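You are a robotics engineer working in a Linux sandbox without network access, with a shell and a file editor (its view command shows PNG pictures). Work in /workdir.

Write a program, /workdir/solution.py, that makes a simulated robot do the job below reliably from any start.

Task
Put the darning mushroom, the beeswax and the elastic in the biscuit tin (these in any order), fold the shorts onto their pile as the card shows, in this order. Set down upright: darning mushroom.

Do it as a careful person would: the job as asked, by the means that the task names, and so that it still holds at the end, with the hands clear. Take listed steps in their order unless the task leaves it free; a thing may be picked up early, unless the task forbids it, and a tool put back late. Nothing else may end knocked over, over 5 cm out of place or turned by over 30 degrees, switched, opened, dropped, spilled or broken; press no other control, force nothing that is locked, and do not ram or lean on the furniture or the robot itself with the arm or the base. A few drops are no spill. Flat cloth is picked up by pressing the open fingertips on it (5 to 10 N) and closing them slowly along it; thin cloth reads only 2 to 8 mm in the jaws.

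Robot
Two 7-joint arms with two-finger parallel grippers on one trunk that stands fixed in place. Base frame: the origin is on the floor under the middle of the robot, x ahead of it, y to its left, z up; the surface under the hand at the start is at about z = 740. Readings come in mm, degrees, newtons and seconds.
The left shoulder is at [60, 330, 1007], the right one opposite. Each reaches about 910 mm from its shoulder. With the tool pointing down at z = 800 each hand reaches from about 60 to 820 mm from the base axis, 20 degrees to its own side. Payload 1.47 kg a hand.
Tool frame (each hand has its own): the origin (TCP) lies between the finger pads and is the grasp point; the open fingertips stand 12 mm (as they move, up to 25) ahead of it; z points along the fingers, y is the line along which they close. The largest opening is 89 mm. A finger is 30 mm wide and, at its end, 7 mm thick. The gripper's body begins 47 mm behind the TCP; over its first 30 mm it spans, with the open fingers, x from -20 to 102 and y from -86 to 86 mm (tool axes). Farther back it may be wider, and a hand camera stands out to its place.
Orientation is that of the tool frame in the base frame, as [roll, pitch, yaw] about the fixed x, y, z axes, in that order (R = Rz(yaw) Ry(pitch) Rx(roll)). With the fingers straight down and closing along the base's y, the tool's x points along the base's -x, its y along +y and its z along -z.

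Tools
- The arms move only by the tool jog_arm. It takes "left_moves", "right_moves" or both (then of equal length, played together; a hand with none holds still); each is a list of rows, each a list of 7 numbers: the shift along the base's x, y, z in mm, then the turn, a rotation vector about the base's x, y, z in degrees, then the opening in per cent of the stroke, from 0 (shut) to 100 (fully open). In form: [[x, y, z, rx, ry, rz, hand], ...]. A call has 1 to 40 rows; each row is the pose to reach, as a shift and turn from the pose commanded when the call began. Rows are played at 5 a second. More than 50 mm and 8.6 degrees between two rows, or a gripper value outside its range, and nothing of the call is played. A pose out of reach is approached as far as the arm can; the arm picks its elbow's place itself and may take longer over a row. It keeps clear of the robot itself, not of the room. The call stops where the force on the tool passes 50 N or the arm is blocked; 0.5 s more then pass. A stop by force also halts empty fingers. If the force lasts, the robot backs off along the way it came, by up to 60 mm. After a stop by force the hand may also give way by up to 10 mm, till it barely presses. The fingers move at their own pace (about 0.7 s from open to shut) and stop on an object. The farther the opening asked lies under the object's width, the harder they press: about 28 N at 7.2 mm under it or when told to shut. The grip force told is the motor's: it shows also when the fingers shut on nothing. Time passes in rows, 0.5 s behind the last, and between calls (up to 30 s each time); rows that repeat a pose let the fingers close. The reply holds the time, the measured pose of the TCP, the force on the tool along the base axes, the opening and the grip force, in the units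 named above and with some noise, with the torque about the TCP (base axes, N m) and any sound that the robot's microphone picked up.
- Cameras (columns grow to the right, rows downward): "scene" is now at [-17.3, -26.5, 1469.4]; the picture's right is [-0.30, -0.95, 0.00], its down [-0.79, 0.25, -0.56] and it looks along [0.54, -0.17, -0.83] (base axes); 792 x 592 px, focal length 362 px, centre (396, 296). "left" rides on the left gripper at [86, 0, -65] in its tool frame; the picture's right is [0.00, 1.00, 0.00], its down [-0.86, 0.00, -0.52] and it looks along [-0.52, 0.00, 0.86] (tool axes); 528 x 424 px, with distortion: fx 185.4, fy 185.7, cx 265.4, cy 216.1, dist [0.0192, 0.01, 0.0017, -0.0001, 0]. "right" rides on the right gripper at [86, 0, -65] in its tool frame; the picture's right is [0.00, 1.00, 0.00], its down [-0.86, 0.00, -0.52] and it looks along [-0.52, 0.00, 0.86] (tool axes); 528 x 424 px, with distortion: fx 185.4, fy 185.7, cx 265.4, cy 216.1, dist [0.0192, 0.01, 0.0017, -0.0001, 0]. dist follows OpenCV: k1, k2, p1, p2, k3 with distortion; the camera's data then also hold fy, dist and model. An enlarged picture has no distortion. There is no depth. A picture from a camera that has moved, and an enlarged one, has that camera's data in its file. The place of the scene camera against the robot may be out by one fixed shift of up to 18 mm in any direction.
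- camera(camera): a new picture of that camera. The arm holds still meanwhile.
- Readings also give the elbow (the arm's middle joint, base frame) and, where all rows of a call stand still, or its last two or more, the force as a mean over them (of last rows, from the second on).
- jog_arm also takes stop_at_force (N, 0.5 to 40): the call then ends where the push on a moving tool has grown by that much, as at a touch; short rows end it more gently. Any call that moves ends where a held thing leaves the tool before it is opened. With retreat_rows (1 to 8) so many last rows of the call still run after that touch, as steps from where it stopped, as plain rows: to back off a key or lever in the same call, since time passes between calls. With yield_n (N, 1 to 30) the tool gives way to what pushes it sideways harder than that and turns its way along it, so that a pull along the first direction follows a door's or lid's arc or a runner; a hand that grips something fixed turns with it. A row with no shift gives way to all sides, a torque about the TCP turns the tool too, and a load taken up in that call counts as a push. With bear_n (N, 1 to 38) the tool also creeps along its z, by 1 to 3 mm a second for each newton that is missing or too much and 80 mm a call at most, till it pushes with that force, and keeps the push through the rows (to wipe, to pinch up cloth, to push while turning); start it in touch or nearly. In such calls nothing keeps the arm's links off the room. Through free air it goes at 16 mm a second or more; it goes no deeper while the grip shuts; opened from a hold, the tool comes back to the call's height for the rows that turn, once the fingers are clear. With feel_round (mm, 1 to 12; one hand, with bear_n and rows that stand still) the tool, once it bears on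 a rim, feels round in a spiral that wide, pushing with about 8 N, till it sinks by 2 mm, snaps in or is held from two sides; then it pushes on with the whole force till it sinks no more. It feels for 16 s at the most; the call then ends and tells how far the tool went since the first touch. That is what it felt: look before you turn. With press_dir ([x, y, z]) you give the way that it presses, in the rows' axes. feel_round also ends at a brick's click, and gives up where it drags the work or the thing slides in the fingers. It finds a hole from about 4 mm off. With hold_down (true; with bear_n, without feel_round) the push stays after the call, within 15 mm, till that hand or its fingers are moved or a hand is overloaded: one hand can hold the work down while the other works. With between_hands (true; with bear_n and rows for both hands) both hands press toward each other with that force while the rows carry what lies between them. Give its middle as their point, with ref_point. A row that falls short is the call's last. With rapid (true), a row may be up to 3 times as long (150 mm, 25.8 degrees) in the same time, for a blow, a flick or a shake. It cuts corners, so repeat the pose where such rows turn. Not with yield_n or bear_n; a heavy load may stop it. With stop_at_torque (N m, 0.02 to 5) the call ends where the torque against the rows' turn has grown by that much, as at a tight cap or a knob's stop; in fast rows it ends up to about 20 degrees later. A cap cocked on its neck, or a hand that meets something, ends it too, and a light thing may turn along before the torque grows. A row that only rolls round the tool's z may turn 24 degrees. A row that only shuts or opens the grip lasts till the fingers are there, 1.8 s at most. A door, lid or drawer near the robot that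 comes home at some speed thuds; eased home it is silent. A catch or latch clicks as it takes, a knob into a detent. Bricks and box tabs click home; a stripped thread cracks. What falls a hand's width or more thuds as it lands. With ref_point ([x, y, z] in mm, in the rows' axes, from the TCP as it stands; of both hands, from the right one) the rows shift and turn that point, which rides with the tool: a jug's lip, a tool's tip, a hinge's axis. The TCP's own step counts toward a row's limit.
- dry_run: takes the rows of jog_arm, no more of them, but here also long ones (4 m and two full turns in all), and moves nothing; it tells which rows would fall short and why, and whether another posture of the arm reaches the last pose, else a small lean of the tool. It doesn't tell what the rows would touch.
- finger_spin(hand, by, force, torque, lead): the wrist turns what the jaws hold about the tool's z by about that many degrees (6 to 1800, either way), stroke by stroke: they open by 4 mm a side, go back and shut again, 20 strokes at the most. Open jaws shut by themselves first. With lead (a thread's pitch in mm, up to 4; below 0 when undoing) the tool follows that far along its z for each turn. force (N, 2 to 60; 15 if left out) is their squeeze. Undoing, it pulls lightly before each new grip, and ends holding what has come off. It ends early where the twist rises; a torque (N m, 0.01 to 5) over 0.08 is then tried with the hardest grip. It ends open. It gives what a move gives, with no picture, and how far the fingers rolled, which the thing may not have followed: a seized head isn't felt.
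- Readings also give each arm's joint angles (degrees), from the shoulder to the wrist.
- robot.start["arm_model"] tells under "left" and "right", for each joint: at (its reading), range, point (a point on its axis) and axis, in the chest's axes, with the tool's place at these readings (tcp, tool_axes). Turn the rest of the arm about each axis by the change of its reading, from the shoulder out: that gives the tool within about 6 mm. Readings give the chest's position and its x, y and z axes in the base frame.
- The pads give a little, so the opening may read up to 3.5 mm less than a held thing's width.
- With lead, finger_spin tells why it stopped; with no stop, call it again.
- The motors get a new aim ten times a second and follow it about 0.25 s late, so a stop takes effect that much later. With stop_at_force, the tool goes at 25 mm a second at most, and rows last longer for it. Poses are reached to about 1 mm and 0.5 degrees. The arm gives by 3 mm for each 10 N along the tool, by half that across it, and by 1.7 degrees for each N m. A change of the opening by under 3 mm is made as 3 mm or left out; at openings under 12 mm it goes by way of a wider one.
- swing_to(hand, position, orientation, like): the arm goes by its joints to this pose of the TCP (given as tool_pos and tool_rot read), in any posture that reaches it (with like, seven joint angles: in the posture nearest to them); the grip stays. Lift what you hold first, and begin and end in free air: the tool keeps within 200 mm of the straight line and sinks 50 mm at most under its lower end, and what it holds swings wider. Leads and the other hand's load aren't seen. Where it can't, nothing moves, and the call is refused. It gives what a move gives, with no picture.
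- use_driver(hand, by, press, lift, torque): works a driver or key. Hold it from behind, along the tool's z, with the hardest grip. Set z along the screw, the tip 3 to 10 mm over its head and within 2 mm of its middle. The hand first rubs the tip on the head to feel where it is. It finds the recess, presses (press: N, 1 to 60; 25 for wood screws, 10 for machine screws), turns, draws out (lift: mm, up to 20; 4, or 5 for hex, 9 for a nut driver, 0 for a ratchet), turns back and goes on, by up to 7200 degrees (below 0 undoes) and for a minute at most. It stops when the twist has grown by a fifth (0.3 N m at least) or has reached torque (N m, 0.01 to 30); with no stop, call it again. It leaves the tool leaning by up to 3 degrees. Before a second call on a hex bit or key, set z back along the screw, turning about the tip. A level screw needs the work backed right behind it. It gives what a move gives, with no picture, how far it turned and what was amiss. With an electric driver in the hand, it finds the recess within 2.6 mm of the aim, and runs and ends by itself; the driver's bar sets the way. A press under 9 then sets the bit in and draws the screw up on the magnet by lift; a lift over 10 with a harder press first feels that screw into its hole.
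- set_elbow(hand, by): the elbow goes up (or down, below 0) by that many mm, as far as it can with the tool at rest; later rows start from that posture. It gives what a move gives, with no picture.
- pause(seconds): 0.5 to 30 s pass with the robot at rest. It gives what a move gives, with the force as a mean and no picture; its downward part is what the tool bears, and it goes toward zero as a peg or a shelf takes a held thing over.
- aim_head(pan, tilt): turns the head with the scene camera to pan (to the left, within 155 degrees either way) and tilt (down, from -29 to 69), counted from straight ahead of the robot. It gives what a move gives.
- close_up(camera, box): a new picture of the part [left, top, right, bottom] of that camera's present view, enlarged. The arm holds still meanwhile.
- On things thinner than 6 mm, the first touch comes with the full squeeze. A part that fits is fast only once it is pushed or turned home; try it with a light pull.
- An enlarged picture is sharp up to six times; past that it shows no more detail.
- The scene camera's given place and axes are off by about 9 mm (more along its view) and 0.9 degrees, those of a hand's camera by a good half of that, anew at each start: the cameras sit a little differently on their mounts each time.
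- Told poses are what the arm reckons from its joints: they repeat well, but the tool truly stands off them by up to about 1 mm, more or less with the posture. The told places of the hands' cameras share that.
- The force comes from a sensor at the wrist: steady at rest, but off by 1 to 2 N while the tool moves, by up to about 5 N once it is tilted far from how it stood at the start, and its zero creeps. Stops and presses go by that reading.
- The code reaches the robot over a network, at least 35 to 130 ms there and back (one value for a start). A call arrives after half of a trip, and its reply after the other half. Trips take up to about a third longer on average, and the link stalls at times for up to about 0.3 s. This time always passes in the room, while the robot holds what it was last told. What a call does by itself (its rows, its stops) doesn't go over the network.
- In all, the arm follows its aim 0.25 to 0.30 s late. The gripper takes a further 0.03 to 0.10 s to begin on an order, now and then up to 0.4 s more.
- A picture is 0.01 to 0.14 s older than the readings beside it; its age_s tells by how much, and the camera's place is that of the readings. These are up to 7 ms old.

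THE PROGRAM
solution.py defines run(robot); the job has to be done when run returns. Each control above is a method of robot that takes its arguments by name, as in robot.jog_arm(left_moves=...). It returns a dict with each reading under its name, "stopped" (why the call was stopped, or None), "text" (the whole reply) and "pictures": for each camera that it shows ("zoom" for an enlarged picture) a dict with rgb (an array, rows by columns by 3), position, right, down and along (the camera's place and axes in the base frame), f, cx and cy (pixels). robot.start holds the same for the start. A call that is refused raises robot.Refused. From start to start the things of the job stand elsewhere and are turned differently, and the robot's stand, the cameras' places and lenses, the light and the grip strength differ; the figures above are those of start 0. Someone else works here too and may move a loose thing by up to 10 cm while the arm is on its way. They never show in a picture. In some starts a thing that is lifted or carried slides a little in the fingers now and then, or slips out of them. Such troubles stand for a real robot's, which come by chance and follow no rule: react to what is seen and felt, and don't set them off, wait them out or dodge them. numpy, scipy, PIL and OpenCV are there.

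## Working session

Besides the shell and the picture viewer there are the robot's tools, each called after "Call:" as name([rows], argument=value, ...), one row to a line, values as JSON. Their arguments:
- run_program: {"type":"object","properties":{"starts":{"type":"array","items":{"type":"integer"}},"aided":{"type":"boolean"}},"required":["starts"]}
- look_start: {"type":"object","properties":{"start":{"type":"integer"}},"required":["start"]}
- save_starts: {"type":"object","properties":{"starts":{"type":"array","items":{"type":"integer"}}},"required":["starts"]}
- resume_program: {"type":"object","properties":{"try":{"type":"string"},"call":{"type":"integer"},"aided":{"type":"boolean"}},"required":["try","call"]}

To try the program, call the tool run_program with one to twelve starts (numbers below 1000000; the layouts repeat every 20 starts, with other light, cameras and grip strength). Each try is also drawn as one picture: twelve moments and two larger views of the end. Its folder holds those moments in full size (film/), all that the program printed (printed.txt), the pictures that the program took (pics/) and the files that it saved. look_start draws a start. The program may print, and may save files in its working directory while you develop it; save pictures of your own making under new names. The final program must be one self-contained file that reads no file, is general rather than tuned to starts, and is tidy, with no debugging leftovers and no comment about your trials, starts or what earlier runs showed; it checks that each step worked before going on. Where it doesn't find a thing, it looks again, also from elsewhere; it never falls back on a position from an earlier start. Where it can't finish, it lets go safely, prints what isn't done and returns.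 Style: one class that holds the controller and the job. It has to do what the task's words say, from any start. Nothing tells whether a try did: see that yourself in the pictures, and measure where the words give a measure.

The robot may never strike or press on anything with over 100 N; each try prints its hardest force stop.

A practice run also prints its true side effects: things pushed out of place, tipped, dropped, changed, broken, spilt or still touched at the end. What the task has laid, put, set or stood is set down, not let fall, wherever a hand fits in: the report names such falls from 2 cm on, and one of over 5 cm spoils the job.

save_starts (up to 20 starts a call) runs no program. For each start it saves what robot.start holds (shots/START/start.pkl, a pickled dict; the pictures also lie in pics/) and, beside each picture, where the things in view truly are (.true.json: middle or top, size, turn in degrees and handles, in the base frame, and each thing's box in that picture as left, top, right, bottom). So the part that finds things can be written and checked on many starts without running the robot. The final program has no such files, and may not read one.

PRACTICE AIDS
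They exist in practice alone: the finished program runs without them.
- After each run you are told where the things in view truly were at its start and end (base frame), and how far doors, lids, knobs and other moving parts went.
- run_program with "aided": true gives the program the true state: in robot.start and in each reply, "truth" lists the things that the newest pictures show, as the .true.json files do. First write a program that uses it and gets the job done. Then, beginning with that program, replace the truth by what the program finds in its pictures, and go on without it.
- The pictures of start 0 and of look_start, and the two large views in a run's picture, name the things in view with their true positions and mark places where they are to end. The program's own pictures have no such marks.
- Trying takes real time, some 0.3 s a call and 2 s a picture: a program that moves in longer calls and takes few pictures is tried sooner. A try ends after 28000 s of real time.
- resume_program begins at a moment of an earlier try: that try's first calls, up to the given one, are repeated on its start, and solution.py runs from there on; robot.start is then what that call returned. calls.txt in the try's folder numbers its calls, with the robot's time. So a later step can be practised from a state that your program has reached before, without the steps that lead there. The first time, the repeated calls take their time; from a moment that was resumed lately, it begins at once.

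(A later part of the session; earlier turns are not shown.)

```bash
cd /workdir && md5sum solution.py dev/final_073.py && wc -l solution.py && ls && sed -n 1,260p solution.py
```

```text
bc6f323d4cba2ac017555c30a6486a25  solution.py
bc6f323d4cba2ac017555c30a6486a25  dev/final_073.py
1009 solution.py
__pycache__
dev
pics
runs
shots
solution.py
src
start0
view
"""Put the mending things in the biscuit tin, then fold the shorts onto their pile."""
import cv2
import numpy as np
from scipy.ndimage import map_coordinates
from scipy.optimize import least_squares, minimize
from scipy.spatial.transform import Rotation


class Job:
    """Controller and job. Lengths are mm and angles degrees, in the base frame.

    A hand's pose is [x, y, z, yaw, lean_x, lean_y]: the tool points down, is turned by yaw,
    and its fingertips lean toward (lean_x, lean_y) by that vector's length.
    A frame on the table is [x, y, yaw]; on the shorts its origin is the middle of the hem
    line, u runs to the waistband and v to their left.
    """

    class Failed(Exception):
        """A step that could not be done."""

    SIDE = {"left": 1, "right": -1}
    SHOULDER = {"left": np.array([60.0, 330.0, 1007.0]), "right": np.array([60.0, -330.0, 1007.0])}
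    REST = {"left": (310, 470, 1010, 60, 0, 0), "right": (310, -600, 1010, -75, 0, 0)}
    SEARCH_LEFT = ((480, 150), (480, 420), (680, 250), (420, -120))
    SEARCH_RIGHT = ((600, -600), (600, -620), (480, -750), (740, -550))
    DOWN = np.diag([-1.0, 1.0, -1.0])
    STROKE = 88.8
    TIP = 23.0                      # nearly shut fingertips ahead of the TCP
    TABLE = 740.0
    PILE_TOP = 768.0
    FOLDED = np.array([210.0, 222.0])
    TIN = np.array([160.0, 140.0])
    TIN_HEIGHT = 35.0
    TIN_FLOOR = 744.0
    HOVER = 840.0                   # the TCP with the fingertips clear of all that stands on the table
    # half: the base as a rounded box (half sides, radius); width: in the jaws;
    # tips: the fingertips' height over the base; home: the place in the tin's frame
    THINGS = {"beeswax": {"half": (18, 12, 2), "width": 28, "tips": 5, "home": (33, 34)},
              "elastic": {"half": (0, 0, 22), "width": 44, "tips": 6, "home": (-42, 12)},
              "darning mushroom": {"half": (0, 0, 27.5), "width": 18, "tips": 29, "home": (25, -26)}}
    # The first fold; the left hand takes the hem's corner and the right one the waist's.
    # inset: the pinch from the cloth's edge; rise: the arc's extra height on the way up;
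    # slack: what the arc lacks in width and height on the way down; hinge: its centre, right of the seam;
    # end: the fingertips' last height; clear: their lift after letting go; lean: at 0, 90, 130 and 180 degrees
    FIRST_FOLD = {"left": {"inset": 3, "rise": 8, "slack": (34, 38), "hinge": -5, "end": 12, "clear": 10,
                           "lean": (0, -35, -35, -24)},
                  "right": {"inset": 1, "rise": -3, "slack": (20, 17), "hinge": 0, "end": 14, "clear": 0,
                            "lean": (0, 0, 12, 20)}}
    # The second fold. pinch: its place from the waistband and from the long fold, in lengths of the shorts;
    # gather: the opening before it; hang: the cloth below the fingertips; end: their last place on the pile
    SECOND_FOLD = {"pinch": (0.56, 0.275), "gather": 80, "hang": 165, "end": (-184, -91, 22)}
    PATS = ((-183, -175, 0), (-188, -105, 0), (-175, -40, 0), (-125, -30, 90), (-55, -30, 90), (-30, -120, 90),
            (-80, -155, 90), (-130, -175, 90), (-130, -95, 90), (-170, -55, 90), (-190, -110, 90), (-172, -178, 90))
    MAP_ORIGIN = np.array([150.0, -1100.0])     # top views: one pixel a mm, columns along x
    MAP_SIZE = (900, 1750)

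    def __init__(self, robot):
        self.robot = robot
        self.state = robot.start
        self.grip = {hand: 100.0 for hand in self.SIDE}
        self.lens = dict(robot.start["pictures"])
        self.mount = {}
        for hand in self.SIDE:
            picture, axes = self.lens[hand], self.tool_axes(hand)
            self.mount[hand] = (axes.T @ (picture["position"] - self.tcp(hand)),
                                axes.T @ self.picture_axes(picture))
        self.camera_error = {camera: np.zeros(6) for camera in self.lens}
        self.places = {}
        self.in_view = []
        self.undone = {}

    # ------------------------------------------------------------------ geometry

    @staticmethod
    def heading(angle):
        return np.array([np.cos(np.radians(angle)), np.sin(np.radians(angle))])

    @staticmethod
    def bearing(vector):
        return np.degrees(np.arctan2(vector[1], vector[0]))

    @classmethod
    def to_base(cls, frame, points):
        axes = np.array([cls.heading(frame[2]), cls.heading(frame[2] + 90)])
        return np.asarray(frame[:2], float) + np.asarray(points, float) @ axes

    @classmethod
    def to_frame(cls, frame, points):
        axes = np.array([cls.heading(frame[2]), cls.heading(frame[2] + 90)])
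        return (np.asarray(points, float) - np.asarray(frame[:2], float)) @ axes.T

    @classmethod
    def axes_of(cls, pose):
        lean = Rotation.from_rotvec([pose[5], -pose[4], 0], degrees=True)
        return (lean * Rotation.from_euler("z", pose[3], degrees=True)).as_matrix() @ cls.DOWN

    @classmethod
    def tip_pose(cls, xy, z, yaw, lean=(0, 0)):
        """The pose that puts the fingertips, rather than the TCP, at the given place."""
        pose = np.array([*xy, z, yaw, *lean], float)
        pose[:3] -= cls.TIP * cls.axes_of(pose)[:, 2]
        return pose

    @staticmethod
    def at_height(pose, z):
        return np.array([pose[0], pose[1], z, *pose[3:]], float)

    def azimuth(self, hand, point):
        return self.bearing(np.asarray(point[:2], float) - self.SHOULDER[hand][:2])

    def wrist_yaw(self, hand, point, yaw, period=180):
        """The equivalent of yaw that keeps the last joint clear of its end at that point."""
        side, azimuth = self.SIDE[hand], self.azimuth(hand, point)
        return azimuth + side * (20 + (side * (yaw - azimuth) - 20) % period)

    def reach_left(self, hand, pose):
        """How much farther the arm could stretch at this pose."""
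        along = self.axes_of(pose)[:, 2]
        to_flange = np.asarray(pose[:3], float) - 247 * along - self.SHOULDER[hand]
        axial = to_flange @ along
        return 649 - np.hypot(axial, np.linalg.norm(to_flange - axial * along) - 76)

    def lean_to_reach(self, hand, pose, direction=None, spare=25):
        """The least lean toward direction (else away from the shoulder) that reaches the pose."""
        toward = self.heading(self.azimuth(hand, pose) if direction is None else direction)
        for angle in range(0, 46, 3):
            if self.reach_left(hand, [*pose[:4], *(angle * toward)]) >= spare:
                break
        return angle * toward

    # ------------------------------------------------------------------ motion

    def tcp(self, hand):
        return np.array(self.state[hand + "_tool_pos"], float)

    def tool_axes(self, hand):
        return Rotation.from_euler("xyz", self.state[hand + "_tool_rot"], degrees=True).as_matrix()

    def opening(self, hand):
        return self.state[hand + "_opening"]

    def pose(self, hand):
        place, axes = self.tcp(hand), self.tool_axes(hand)
        along = axes[:, 2]
        lean = np.degrees(np.arccos(min(1.0, -along[2]))) * self.heading(self.bearing(along))
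        yaw = self.bearing((self.axes_of([0, 0, 0, 0, *lean]) @ self.DOWN).T @ -axes[:, 0])
        near = self.azimuth(hand, place) + self.SIDE[hand] * (self.state[hand + "_joint angles"][6] + 180)
        return np.array([*place, near + (yaw - near + 180) % 360 - 180, *lean])

    def arrived(self, hand, pose):
        turn = Rotation.from_matrix(self.axes_of(pose) @ self.tool_axes(hand).T).magnitude()
        return np.linalg.norm(self.tcp(hand) - pose[:3]) < 14 and np.degrees(turn) < 5

    def rows(self, hand, poses, grips):
        place, axes = self.tcp(hand), self.tool_axes(hand)
        return [[*(pose[:3] - place).tolist(),
                 *Rotation.from_matrix(self.axes_of(pose) @ axes.T).as_rotvec(degrees=True).tolist(),
                 float(grip)] for pose, grip in zip(poses, grips)]

    def move(self, ways, step=40, **options):
        """Lead the hands together through {hand: poses}. Tells whether all of them arrived."""
        ways = {hand: np.vstack([self.pose(hand), way]) for hand, way in ways.items()}
        legs = np.max([np.maximum(np.linalg.norm(np.diff(way[:, :3], axis=0), axis=1) / step,
                                  np.linalg.norm(np.diff(way[:, 3:], axis=0), axis=1) / 7.5)
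                       for way in ways.values()], axis=0)
        knots = np.concatenate([[0], np.cumsum(np.maximum(1, np.ceil(legs)))])
        ticks = np.arange(1, knots[-1] + 1)
        paths = {hand: np.column_stack([np.interp(ticks, knots, column) for column in way.T])
                 for hand, way in ways.items()}
        first = 0
        while first < len(ticks):
            turns = np.max([np.linalg.norm(path[first:first + 40, 3:] - path[first, 3:], axis=1)
                            for path in paths.values()], axis=0)
            last = first + int(np.argmax(np.append(turns > 150, True)))
            self.state = self.robot.jog_arm(
                **{hand + "_moves": self.rows(hand, path[first:last], [self.grip[hand]] * 40)
                   for hand, path in paths.items()}, **options)
            if (self.state["stopped"] or "out of reach" in self.state["text"]
                    or not all(self.arrived(hand, path[last - 1]) for hand, path in paths.items())):
                return False
            first = last
        return True

    def go(self, hand, *poses, step=40):
        """Move one hand through free air. A stop that isn't by force is only a pause."""
        if self.move({hand: poses}, step):
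            return
        blocked = np.linalg.norm(self.state[hand + "_contact_force"]) > 15
        if blocked or not (self.state["stopped"] and self.move({hand: poses[-1:]}, step)):
            raise self.Failed(f"the {hand} hand did not get to {np.round(poses[-1][:3])}")

    def swing(self, hand, pose, elbow_out=False):
        """Go to a pose high over the table, with the elbow up (or out) and the wrist unwound."""
        side, azimuth = self.SIDE[hand], self.azimuth(hand, pose)
        posture = [-side * azimuth, 10, 0, 110, 0, 60, side * (pose[3] - azimuth) - 180]
        if elbow_out:
            posture[:3] = posture[0] - 85, 40, 85 * side
        orientation = Rotation.from_matrix(self.axes_of(pose)).as_euler("xyz", degrees=True)
        try:
            self.state = self.robot.swing_to(hand=hand, position=[float(c) for c in pose[:3]],
                                             orientation=orientation.tolist(),
                                             like=[float(a) for a in posture])
        except self.robot.Refused:
            self.go(hand, np.array(pose, float))

    def rise(self, hand, z):
        pose = self.pose(hand)
        if pose[2] < z - 5:
            self.move({hand: [self.at_height(pose, z)]})
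        if self.state["stopped"] and self.tcp(hand)[2] < z - 5:
            self.move({hand: [self.at_height(pose, z)]})

    def rest(self, hand):
        if not self.arrived(hand, np.array(self.REST[hand], float)):
            self.rise(hand, self.TABLE + 200)
            self.swing(hand, self.REST[hand])

    def set_fingers(self, widths, rows=1, **options):
        """Open or shut the hands {hand: width} where they stand, evenly over so many rows."""
        moves = {}
        for hand, width in widths.items():
            target = float(np.clip(100 * width / self.STROKE, 0, 100))
            grips = np.linspace(self.grip[hand], target, rows + 1)[1:].tolist() + [target]
            moves[hand + "_moves"] = [[0.0] * 6 + [grip] for grip in grips]
            self.grip[hand] = target
        self.state = self.robot.jog_arm(**moves, **options)

    def touch_down(self, hand, z, force=3, step=5):
        """Lower the hand toward the height z until it touches. Tells whether it did."""
        self.move({hand: [self.at_height(self.pose(hand), z)]}, step, stop_at_force=force)
        return bool(self.state["stopped"])

    # ------------------------------------------------------------------ cameras

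    @staticmethod
    def picture_axes(picture):
        return np.column_stack([picture["right"], picture["down"], picture["along"]])

    def projection(self, view, error=None):
        """The 3 x 4 matrix of an undistorted view, corrected by its camera's mounting error."""
        error = self.camera_error[view["camera"]] if error is None else error
        axes = self.picture_axes(view)
        place = view["position"] + axes @ error[:3]
        axes = axes @ Rotation.from_rotvec(error[3:], degrees=True).as_matrix()
        lens = np.array([[view["f"], 0, view["cx"] - 0.5], [0, view["f"], view["cy"] - 0.5], [0, 0, 1]])
        return lens @ np.column_stack([axes.T, -axes.T @ place])

    def project(self, view, points, error=None):
        matrix = self.projection(view, error)
        image = np.asarray(points, float) @ matrix[:, :3].T + matrix[:, 3]
        return image[..., :2] / np.maximum(image[..., 2:], 1e-3)

    def look(self, camera, xy, radius):
        """An enlarged view of the table round xy."""
        lens = dict(self.lens[camera], camera=camera)
        if camera in self.mount:
            axes = self.tool_axes(camera)
            lens["position"] = self.tcp(camera) + axes @ self.mount[camera][0]
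            lens["right"], lens["down"], lens["along"] = (axes @ self.mount[camera][1]).T
        rim = [[*(xy + radius * self.heading(angle)), z]
```

```bash
cd /workdir && sed -n 260,640p solution.py
```

```text
        rim = [[*(xy + radius * self.heading(angle)), z]
               for angle in range(0, 360, 20) for z in (self.TABLE, self.TABLE + 40)]
        pixels, size = self.project(lens, rim), np.array(lens["rgb"].shape[1::-1])
        low = np.clip(pixels.min(axis=0), 0, size - 40)
        high = np.clip(pixels.max(axis=0), low + 40, size)
        reply = self.robot.close_up(camera=camera, box=[int(edge) for edge in (*low, *high)])
        view = dict(reply["pictures"]["zoom"], camera=camera)
        self.balance(view, xy, radius)
        return view

    def look_from_above(self, hand, xy, radius, height, turn=35):
        """Bring the hand's camera over xy, as near as the arm allows, and look.

        The hand is turned inward by turn from the direction in which the arm points.
        """
        outward = self.heading(self.azimuth(hand, xy))
        yaw = self.bearing(outward) + self.SIDE[hand] * turn
        for short in range(0, 600, 10):
            pose = np.array([0, 0, 0, yaw, *(min(short / 5, 32) * outward - 16 * self.heading(yaw))])
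            camera = np.append(xy - 0.1 * height * self.heading(yaw) - short * outward, self.TABLE + height)
            pose[:3] = camera - self.axes_of(pose) @ self.mount[hand][0]
            if self.reach_left(hand, pose) >= 25:
                break
        self.rise(hand, min(pose[2], self.TABLE + 170))
        if self.opening(hand) < 85:
            self.set_fingers({hand: self.STROKE})
        self.swing(hand, pose)
        return self.look(hand, xy, radius)

    def top_view(self, view, z, image=None):
        """The view as seen from straight above, true to scale at the height z."""
        matrix = self.projection(view)
        plane = np.column_stack([matrix[:, 0], matrix[:, 1], matrix @ [*self.MAP_ORIGIN, z, 1]])
        top = cv2.warpPerspective(view["colour"] if image is None else image, plane, self.MAP_SIZE,
                                  flags=cv2.INTER_LINEAR | cv2.WARP_INVERSE_MAP)
        depth = np.add.outer(plane[2, 1] * np.arange(self.MAP_SIZE[1]), plane[2, 0] * np.arange(self.MAP_SIZE[0]))
        top[depth + plane[2, 2] < 1] = 0
        return top

    def disc(self, xy, radius):
        mask = np.zeros(self.MAP_SIZE[::-1], np.uint8)
        cv2.circle(mask, [int(c) for c in xy - self.MAP_ORIGIN], int(radius), 1, -1)
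        return mask > 0

    def balance(self, view, xy, radius):
        """Give the view its colours relative to the table top's, which becomes (1, 1, 1)."""
        rgb = cv2.GaussianBlur(np.asarray(view["rgb"], np.float32), (0, 0), 0.7)
        samples = self.top_view(view, self.TABLE, rgb)[self.disc(xy, radius)][::7]
        samples = samples[samples[:, 1] > 0]
        if len(samples) < 100:
            samples = rgb.reshape(-1, 3)
        bright = samples[samples[:, 1] >= 0.7 * np.percentile(samples[:, 1], 90)]
        view["colour"] = rgb / np.maximum(np.median(bright, axis=0), 1)

    @staticmethod
    def redness(colour):
        """1 on the red cloth, 0 on the table."""
        red, green, blue = np.moveaxis(colour, -1, 0)
        level = np.clip(((red - green) / (red + green + 0.05) - 0.1) / 0.2, 0, 1)
        return level * (blue > 0.95 * green)

    def blobs(self, mask, least):
        """Outlines (base xy) of a top view mask's patches of at least that area, largest first."""
        mask = cv2.morphologyEx(mask.astype(np.uint8), cv2.MORPH_OPEN, np.ones((3, 3), np.uint8))
        contours = cv2.findContours(mask, cv2.RETR_EXTERNAL, cv2.CHAIN_APPROX_NONE)[0]
        contours = sorted((c for c in contours if cv2.contourArea(c) >= least), key=cv2.contourArea, reverse=True)
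        return [(c[:, 0] + self.MAP_ORIGIN).astype(np.float32) for c in contours]

    @staticmethod
    def centroid(outline):
        moments = cv2.moments(np.asarray(outline, np.float32))
        return np.array([moments["m10"], moments["m01"]]) / moments["m00"]

    def fit_cameras(self, views, marks):
        """Find each camera's mounting error from the cloth corners that the views share.

        The marks are corners in the top view of the first view.
        """
        z, half, search = self.TABLE + 4, 22, 45
        tops = [self.top_view(view, z, self.redness(view["colour"]) + 1) for view in views]
        sightings = []
        for index, mark in enumerate(marks):
            column, row = (mark - self.MAP_ORIGIN).astype(int)
            patch = cv2.getRectSubPix(tops[0], (2 * half + 1,) * 2, (float(column), float(row)))
            for view, top in zip(views, tops):
                window = cv2.getRectSubPix(top, (2 * (half + search) + 1,) * 2, (float(column), float(row)))
                misfit, _, place, _ = cv2.minMaxLoc(cv2.matchTemplate(window, patch, cv2.TM_SQDIFF))
                if misfit < 0.025 * patch.size:
                    sightings.append((index, view, self.project(view, [*(mark + place - search), z])))
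        cameras = list(self.camera_error)
        spread = np.array([[14] * 3 + [0.8] * 3 if camera == "scene" else [4] * 3 + [0.45] * 3
                           for camera in cameras])

        def misfits(unknown):
            errors, points = unknown[:18].reshape(3, 6), unknown[18:].reshape(-1, 3)
            terms = [(errors / spread).ravel(), (points[:, 2] - z) / 1.5, (points[:, :2] - marks).ravel() / 100]
            for index, view, pixel in sightings:
                seen = self.project(view, points[index], errors[cameras.index(view["camera"])])
                distance = (points[index] - view["position"]) @ view["along"]
                terms.append((seen - pixel) * distance / view["f"] / 0.8)
            return np.concatenate(terms)

        start = np.concatenate([np.zeros(18), np.column_stack([marks, np.full(len(marks), z)]).ravel()])
        solution = least_squares(misfits, start, loss="soft_l1", f_scale=2.0, max_nfev=40).x
        for camera, error in zip(cameras, solution[:18].reshape(3, 6)):
            if sum(view["camera"] == camera for _, view, _ in sightings) >= 4:
                self.camera_error[camera] = error

    def garment_frame(self, outline):
        """The frame of spread-out shorts, and their outline in it."""
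        corners = cv2.boxPoints(cv2.minAreaRect(outline))
        sides = sorted(zip(corners, np.roll(corners, -1, axis=0)), key=lambda s: -np.linalg.norm(s[1] - s[0]))

        def gap(side):
            return -sum(cv2.pointPolygonTest(outline, corner.tolist(), True) for corner in side)

        first, second = min(sides[:2], key=gap)
        middle = (first + second) / 2
        frame = np.array([*middle, self.bearing(corners.mean(axis=0) - middle)])
        for _ in range(2):
            shape = self.to_frame(frame, outline)
            hem = shape[(shape[:, 0] < 12) & (abs(shape[:, 1]) > 60) & (abs(shape[:, 1]) < 0.85 * shape[:, 1].max())]
            slope, offset = np.polyfit(hem[:, 1], hem[:, 0], 1)
            sideways = self.centroid(shape)[1]
            frame = np.array([*self.to_base(frame, [offset, sideways]), frame[2] - np.degrees(np.arctan(slope))])
        return frame, self.to_frame(frame, outline)

    def leg_marks(self, outline):
        """The hems' corners, the crotch and the outer bends of the legs."""
        frame, shape = self.garment_frame(outline)
        marks = []
        for side in (1, -1):
            u, v = shape[:, 0], side * shape[:, 1]
            marks += [np.argmax(v - u), np.argmin(np.where(v > 0, u + v, np.inf)),
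                      np.argmax(np.where(u < 0.45 * u.max(), v + 0.4 * u, -np.inf))]
        marks.append(np.argmax(np.where((abs(v) < 30) & (u < 0.7 * u.max()), u, -np.inf)))
        return outline[marks].astype(float)

    def cloth_outlines(self, view, z):
        """The outlines of the pieces of red cloth that lie wholly in the view, largest first."""
        size = np.array(view["rgb"].shape[1::-1])
        return [outline for outline in self.blobs(self.redness(self.top_view(view, z)) > 0.5, 15000)
                if (abs(self.project(view, np.insert(outline, 2, z, axis=1)) - size / 2) < size / 2 - 3).all()]

    def cloth_near(self, view, xy, z):
        """The outline of the red cloth at xy or near it, else None."""
        near = [(cv2.pointPolygonTest(outline, np.asarray(xy).tolist(), True), outline)
                for outline in self.cloth_outlines(view, z)]
        inside, outline = max(near, key=lambda pair: pair[0], default=(-np.inf, None))
        return outline if inside > -100 else None

    def cloth_from_above(self, xy, z, radius, height, turn):
        """The right hand's view of the cloth at xy, and the cloth's outline."""
        for wider, other_turn in ((0, turn), (70, 45), (140, 120)):
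            view = self.look_from_above("right", xy, radius + wider, height + wider / 2, other_turn)
            outline = self.cloth_near(view, xy, z)
            if outline is not None:
                return view, outline
        raise self.Failed(f"no cloth is to be seen near {np.round(xy)}")

    def find_shorts(self):
        """The head's view of the spread shorts, and their outline. The hands get out of the way first."""
        for hand in self.SIDE:
            self.rest(hand)
        for pan in (None, -10, -40, 20):
            if pan is not None:
                self.state = self.robot.aim_head(pan=pan, tilt=55)
                self.lens["scene"] = self.robot.camera(camera="scene")["pictures"]["scene"]
            outlines = self.cloth_outlines(self.look("scene", np.array([580.0, -200.0]), 650), self.TABLE)
            if outlines and cv2.contourArea(outlines[0]) > 90000:
                middle = self.centroid(outlines[0])
                view = self.look("scene", middle, 360)
                outline = self.cloth_near(view, middle, self.TABLE + 4)
                if outline is not None:
                    return view, outline
        raise self.Failed("no spread-out shorts are to be seen")

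    def calibrate(self):
        """Look at the spread shorts with all three cameras and bring these into agreement."""
        view, outline = self.find_shorts()
        views, marks = [view], self.leg_marks(outline)
        for hand in self.SIDE:
            for height, turn in ((380, 40), (290, 150)):
                views.append(self.look_from_above(hand, marks.mean(axis=0), 270, height, turn))
            self.rest(hand)
        self.fit_cameras(views, marks)
        return self.cloth_near(view, marks.mean(axis=0), self.TABLE + 4)

    # ------------------------------------------------------------------ finding the small things

    def patches(self, view, mask, heights, least, most):
        """For each patch of a view's mask, its outlines as laid on the level planes at these heights."""
        mask = cv2.morphologyEx(mask.astype(np.uint8), cv2.MORPH_OPEN, np.ones((3, 3), np.uint8))
        matrix = self.projection(view)
        planes = [np.linalg.inv(np.column_stack([matrix[:, :2], matrix @ [0, 0, z, 1]])) for z in heights]
        for contour in cv2.findContours(mask, cv2.RETR_EXTERNAL, cv2.CHAIN_APPROX_NONE)[0]:
            outlines = [cv2.perspectiveTransform(contour.astype(np.float32), plane)[:, 0] for plane in planes]
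            if least < cv2.contourArea(outlines[0]) < most:
                yield outlines

    @staticmethod
    def block(outlines, size):
        """The misfit and frame of an upright block, from its outline as laid on its base and on its top."""
        area, base = cv2.intersectConvexConvex(*(cv2.convexHull(outline) for outline in outlines))
        if area < 0.4 * np.prod(size):
            return np.inf, None
        middle, sides, angle = cv2.minAreaRect(base)
        return abs(np.sort(sides) / np.sort(size) - 1).max(), np.array([*middle, angle + 90 * (sides[0] < sides[1])])

    def blocks(self, view, mask, floor, height, size):
        """(misfit, frame) for each patch that may be an upright block, with u along its longer side."""
        patches = self.patches(view, mask, (floor + 1, floor + height - 1), 0.5 * np.prod(size), 4 * np.prod(size))
        return [fit for fit in (self.block(outlines, size) for outlines in patches) if fit[0] < 0.2]

    def rounds(self, view, mask, z, radius):
        """(misfit, frame) for the largest circle in each patch."""
        for outline, in self.patches(view, mask, [z], 1.5 * radius ** 2, 7 * radius ** 2):
            corner = outline.min(axis=0) - 2
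            filled = np.zeros(np.ceil(4 * (np.ptp(outline, axis=0) + 4)).astype(int)[::-1], np.uint8)
            cv2.fillPoly(filled, [np.round(4 * (outline - corner)).astype(np.int32)], 1)
            depth = cv2.distanceTransform(filled, cv2.DIST_L2, 5) / 4
            middle = corner + np.argwhere(depth > 0.9 * depth.max()).mean(axis=0)[::-1] / 4
            yield abs(depth.max() / radius - 1), np.array([*middle, 0])

    def ring(self, view, image, xy, radius, z):
        """The image's values on a level circle."""
        pixels = self.project(view, [[*(xy + radius * self.heading(angle)), z] for angle in range(0, 360, 15)])
        return map_coordinates(image, pixels.T[::-1], order=1, mode="nearest")

    @staticmethod
    def tin_colour(view):
        red, green, blue = np.moveaxis(view["colour"] + 0.02, -1, 0)
        return (blue > 1.45 * red) & (blue > 1.25 * green)

    def spot(self, name, view, floor=TABLE):
        """The frame of the named thing, standing on that floor, if the view shows it."""
        red, green, blue = np.moveaxis(view["colour"] + 0.02, -1, 0)
        if name == "tin":
            found = [(3 * misfit, frame) for misfit, frame
                     in self.blocks(view, self.tin_colour(view), floor, self.TIN_HEIGHT, self.TIN)]
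        elif name == "beeswax":
            yellow = (green > 1.55 * blue) & (red < 1.5 * green) & (red > 0.2)
            found = [(misfit, frame) for misfit, frame in self.blocks(view, yellow, floor, 20, (40, 28))
                     if np.median(self.ring(view, red, frame[:2], 10, floor + 20)) > 0.7]
        elif name == "darning mushroom":
            wood = (red > 1.33 * blue) & (green > 1.15 * blue) & (red < 1.4 * green) & (red > 0.25)
            found = [(misfit, frame) for misfit, frame in self.rounds(view, wood, floor + 16, 27.5)
                     if np.median(self.ring(view, green / blue, frame[:2], 20, floor + 16)) < 1.6
                     and np.median(self.ring(view, red, frame[:2], 20, floor + 16)) > 0.55]
        else:
            warmth = np.log(red / blue)
            found = [(misfit / 2, frame) for level in (0.04, 0.12)
                     for misfit, frame in self.rounds(view, (warmth > level) & (red > 0.6), floor + 25, 8.5)
                     if np.median(self.ring(view, blue, frame[:2], 16, floor + 25)) > 0.88
                     and self.ring(view, warmth, frame[:2], 16, floor + 25).max() < 0.04]
        misfit, frame = min(found, key=lambda candidate: candidate[0], default=(1, None))
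        return frame if misfit < 0.2 else None

    def note(self, view):
        """Take down the places of the tin and the things that the view shows. Gives their names."""
        self.in_view = []
        for name in ("tin", *self.THINGS):
            frame = self.spot(name, view)
            if frame is not None and name != "tin" and self.in_tin(frame):
                frame = self.spot(name, view, self.TIN_FLOOR)
            if frame is not None:
                before = self.places.get(name, frame)[2]
                frame[2] = before + (frame[2] - before + 90) % 180 - 90
                self.places[name] = frame
                self.in_view.append(name)
        return self.in_view

    def in_tin(self, frame):
        return "tin" in self.places and all(abs(self.to_frame(self.places["tin"], frame[:2])) < self.TIN / 2 - 10)

    def locate(self, name):
        """Look for a thing from above: where it was last seen, then all over the table's left part."""
        known = [(self.places[key][:2], 200, 270) for key in dict.fromkeys((name, "tin")) if key in self.places]
        for xy, radius, height in known + [(np.array(xy), 280, 360) for xy in self.SEARCH_LEFT]:
            if name in self.note(self.look_from_above("left", xy, radius, height)):
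                return
        self.places.pop(name, None)
        raise self.Failed(f"the {name} is not to be seen" + " standing upright" * (name == "darning mushroom"))

    # ------------------------------------------------------------------ filling the tin

    def box_distance(self, frame, half, points):
        """The signed distances of points from a rounded box."""
        beyond = abs(self.to_frame(frame, points)) - half[:2]
        return np.linalg.norm(np.maximum(beyond, 0), axis=1) + np.minimum(beyond.max(axis=1), 0) - half[2]

    def room(self, name, points):
        """How far the points keep from the tin's wall and from the things other than the named one."""
        gaps = [abs(self.box_distance(self.places["tin"], (*(self.TIN / 2 - 11), 8), points)) - 3]
        gaps += [self.box_distance(self.places[other], thing["half"], points)
                 for other, thing in self.THINGS.items() if other != name and other in self.places]
        return np.min(gaps)

    def finger_points(self, xy, yaw, opening):
        return self.to_base([*xy, yaw], [(u, side * (opening / 2 + v)) for u in (-15, 0, 15)
                                         for v in (0, 6, 12) for side in (1, -1)])

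    def hand_pose(self, xy, z, yaw):
        """The left hand's pose with its fingertips at that place, leaning only as its reach demands."""
        yaw = self.wrist_yaw("left", xy, yaw)
        return self.tip_pose(xy, z, yaw, self.lean_to_reach("left", self.tip_pose(xy, self.TABLE + 75, yaw), spare=8))

    def plan_grasp(self, name, shorts):
        """The pose, the thing's width and the opening that leave the fingers most room."""
        thing, frame = self.THINGS[name], self.places[name]
        easiest = self.azimuth("left", frame) + 70
        if name == "beeswax":
            ways = [(frame[2], 28, 0), (frame[2] + 90, 40, 3)]
        else:
            ways = [(easiest + turn, thing["width"], abs(turn) / 60) for turn in range(-90, 90, 10)]

        def merit(option):
            yaw, width, cost, slack = option
            points = self.finger_points(frame[:2], yaw, width + slack)
            cloth = min(-cv2.pointPolygonTest(shorts, point.tolist(), True) for point in points)
            return min(self.room(name, points), max(cloth, -4) + 4, 12) - cost + slack / 5

        yaw, width, _, slack = max(((*way, slack) for way in ways for slack in (24, 16, 10)), key=merit)
        floor = self.TIN_FLOOR if self.in_tin(frame) else self.TABLE
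        return self.hand_pose(frame[:2], floor + thing["tips"], yaw), width, width + slack

    def hover(self, name, shorts):
        """Bring the open hand over the thing. Gives the plan of the grasp."""
        grasp, width, opening = self.plan_grasp(name, shorts)
        self.grip["left"] = 100 * opening / self.STROKE
        self.rise("left", self.HOVER)
        self.go("left", self.at_height(grasp, self.HOVER))
        return grasp, width, opening

    def pick(self, name, shorts):
        """Grasp the thing, if it still stands where it was seen. Gives its width in the jaws, else None."""
        before = self.places[name][:2]
        self.hover(name, shorts)
        if name not in self.note(self.look("left", before, 150)) or np.linalg.norm(self.places[name][:2] - before) > 12:
            return None
        grasp, width, opening = self.hover(name, shorts)
        if not self.touch_down("left", grasp[2], force=4):
            self.set_fingers({"left": 0}, rows=3)
            if width - 6 < self.opening("left") < width + 4:
                return width
            self.set_fingers({"left": opening})
        self.rise("left", self.HOVER)
        return None

    def plan_place(self, name, width, wanted):
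        """The hand's pose for setting the thing down in the tin, with room round it."""
        thing, tin = self.THINGS[name], self.places["tin"]
        rim = [np.sign(self.heading(angle)) * thing["half"][:2] + thing["half"][2] * self.heading(angle)
               for angle in range(5, 360, 15)]

        def merit(option):
            xy, yaw = self.to_base(tin, option[:2]), tin[2] + option[2]
            body = self.to_base([*xy, yaw + 90 * (width != thing["width"])], rim)
            room = self.room(name, np.vstack([body, xy, self.finger_points(xy, yaw, width + 10)]))
            stretch = min(0, self.reach_left("left", self.tip_pose(xy, self.TABLE + 75, 0)) - 8)
            return min(room, wanted) - np.linalg.norm(np.subtract(option[:2], thing["home"])) / 30 + stretch / 8

        options = ((u, v, turn) for u in range(-48, 49, 4) for v in range(-36, 37, 4) for turn in (0, 90))
        u, v, turn = max(options, key=merit)
        return self.hand_pose(self.to_base(tin, (u, v)), self.TIN_FLOOR + thing["tips"], tin[2] + turn)

    def holds(self, width):
        return self.opening("left") > width - 8

    def carry(self, name, goal, width):
        """Carry the thing just over the tin's rim, round the mushroom, to above the goal."""
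        z = self.TABLE + self.TIN_HEIGHT + 12 + self.THINGS[name]["tips"] + self.TIP
        start, goal = self.at_height(self.pose("left"), z), self.at_height(goal, z)
        way = [start, goal]
        if name != "darning mushroom" and "darning mushroom" in self.places:
            stretch = np.array([*start[:2], self.bearing(goal - start)])
            u, v = self.to_frame(stretch, self.places["darning mushroom"][:2])
            if 0 < u < np.linalg.norm(goal[:2] - start[:2]) and abs(v) < 70:
                aside = self.to_base(stretch, [u, v - np.copysign(90, v)])
                way.insert(1, np.array([*aside, *((start + goal)[2:] / 2)]))
        for pose in way:
```

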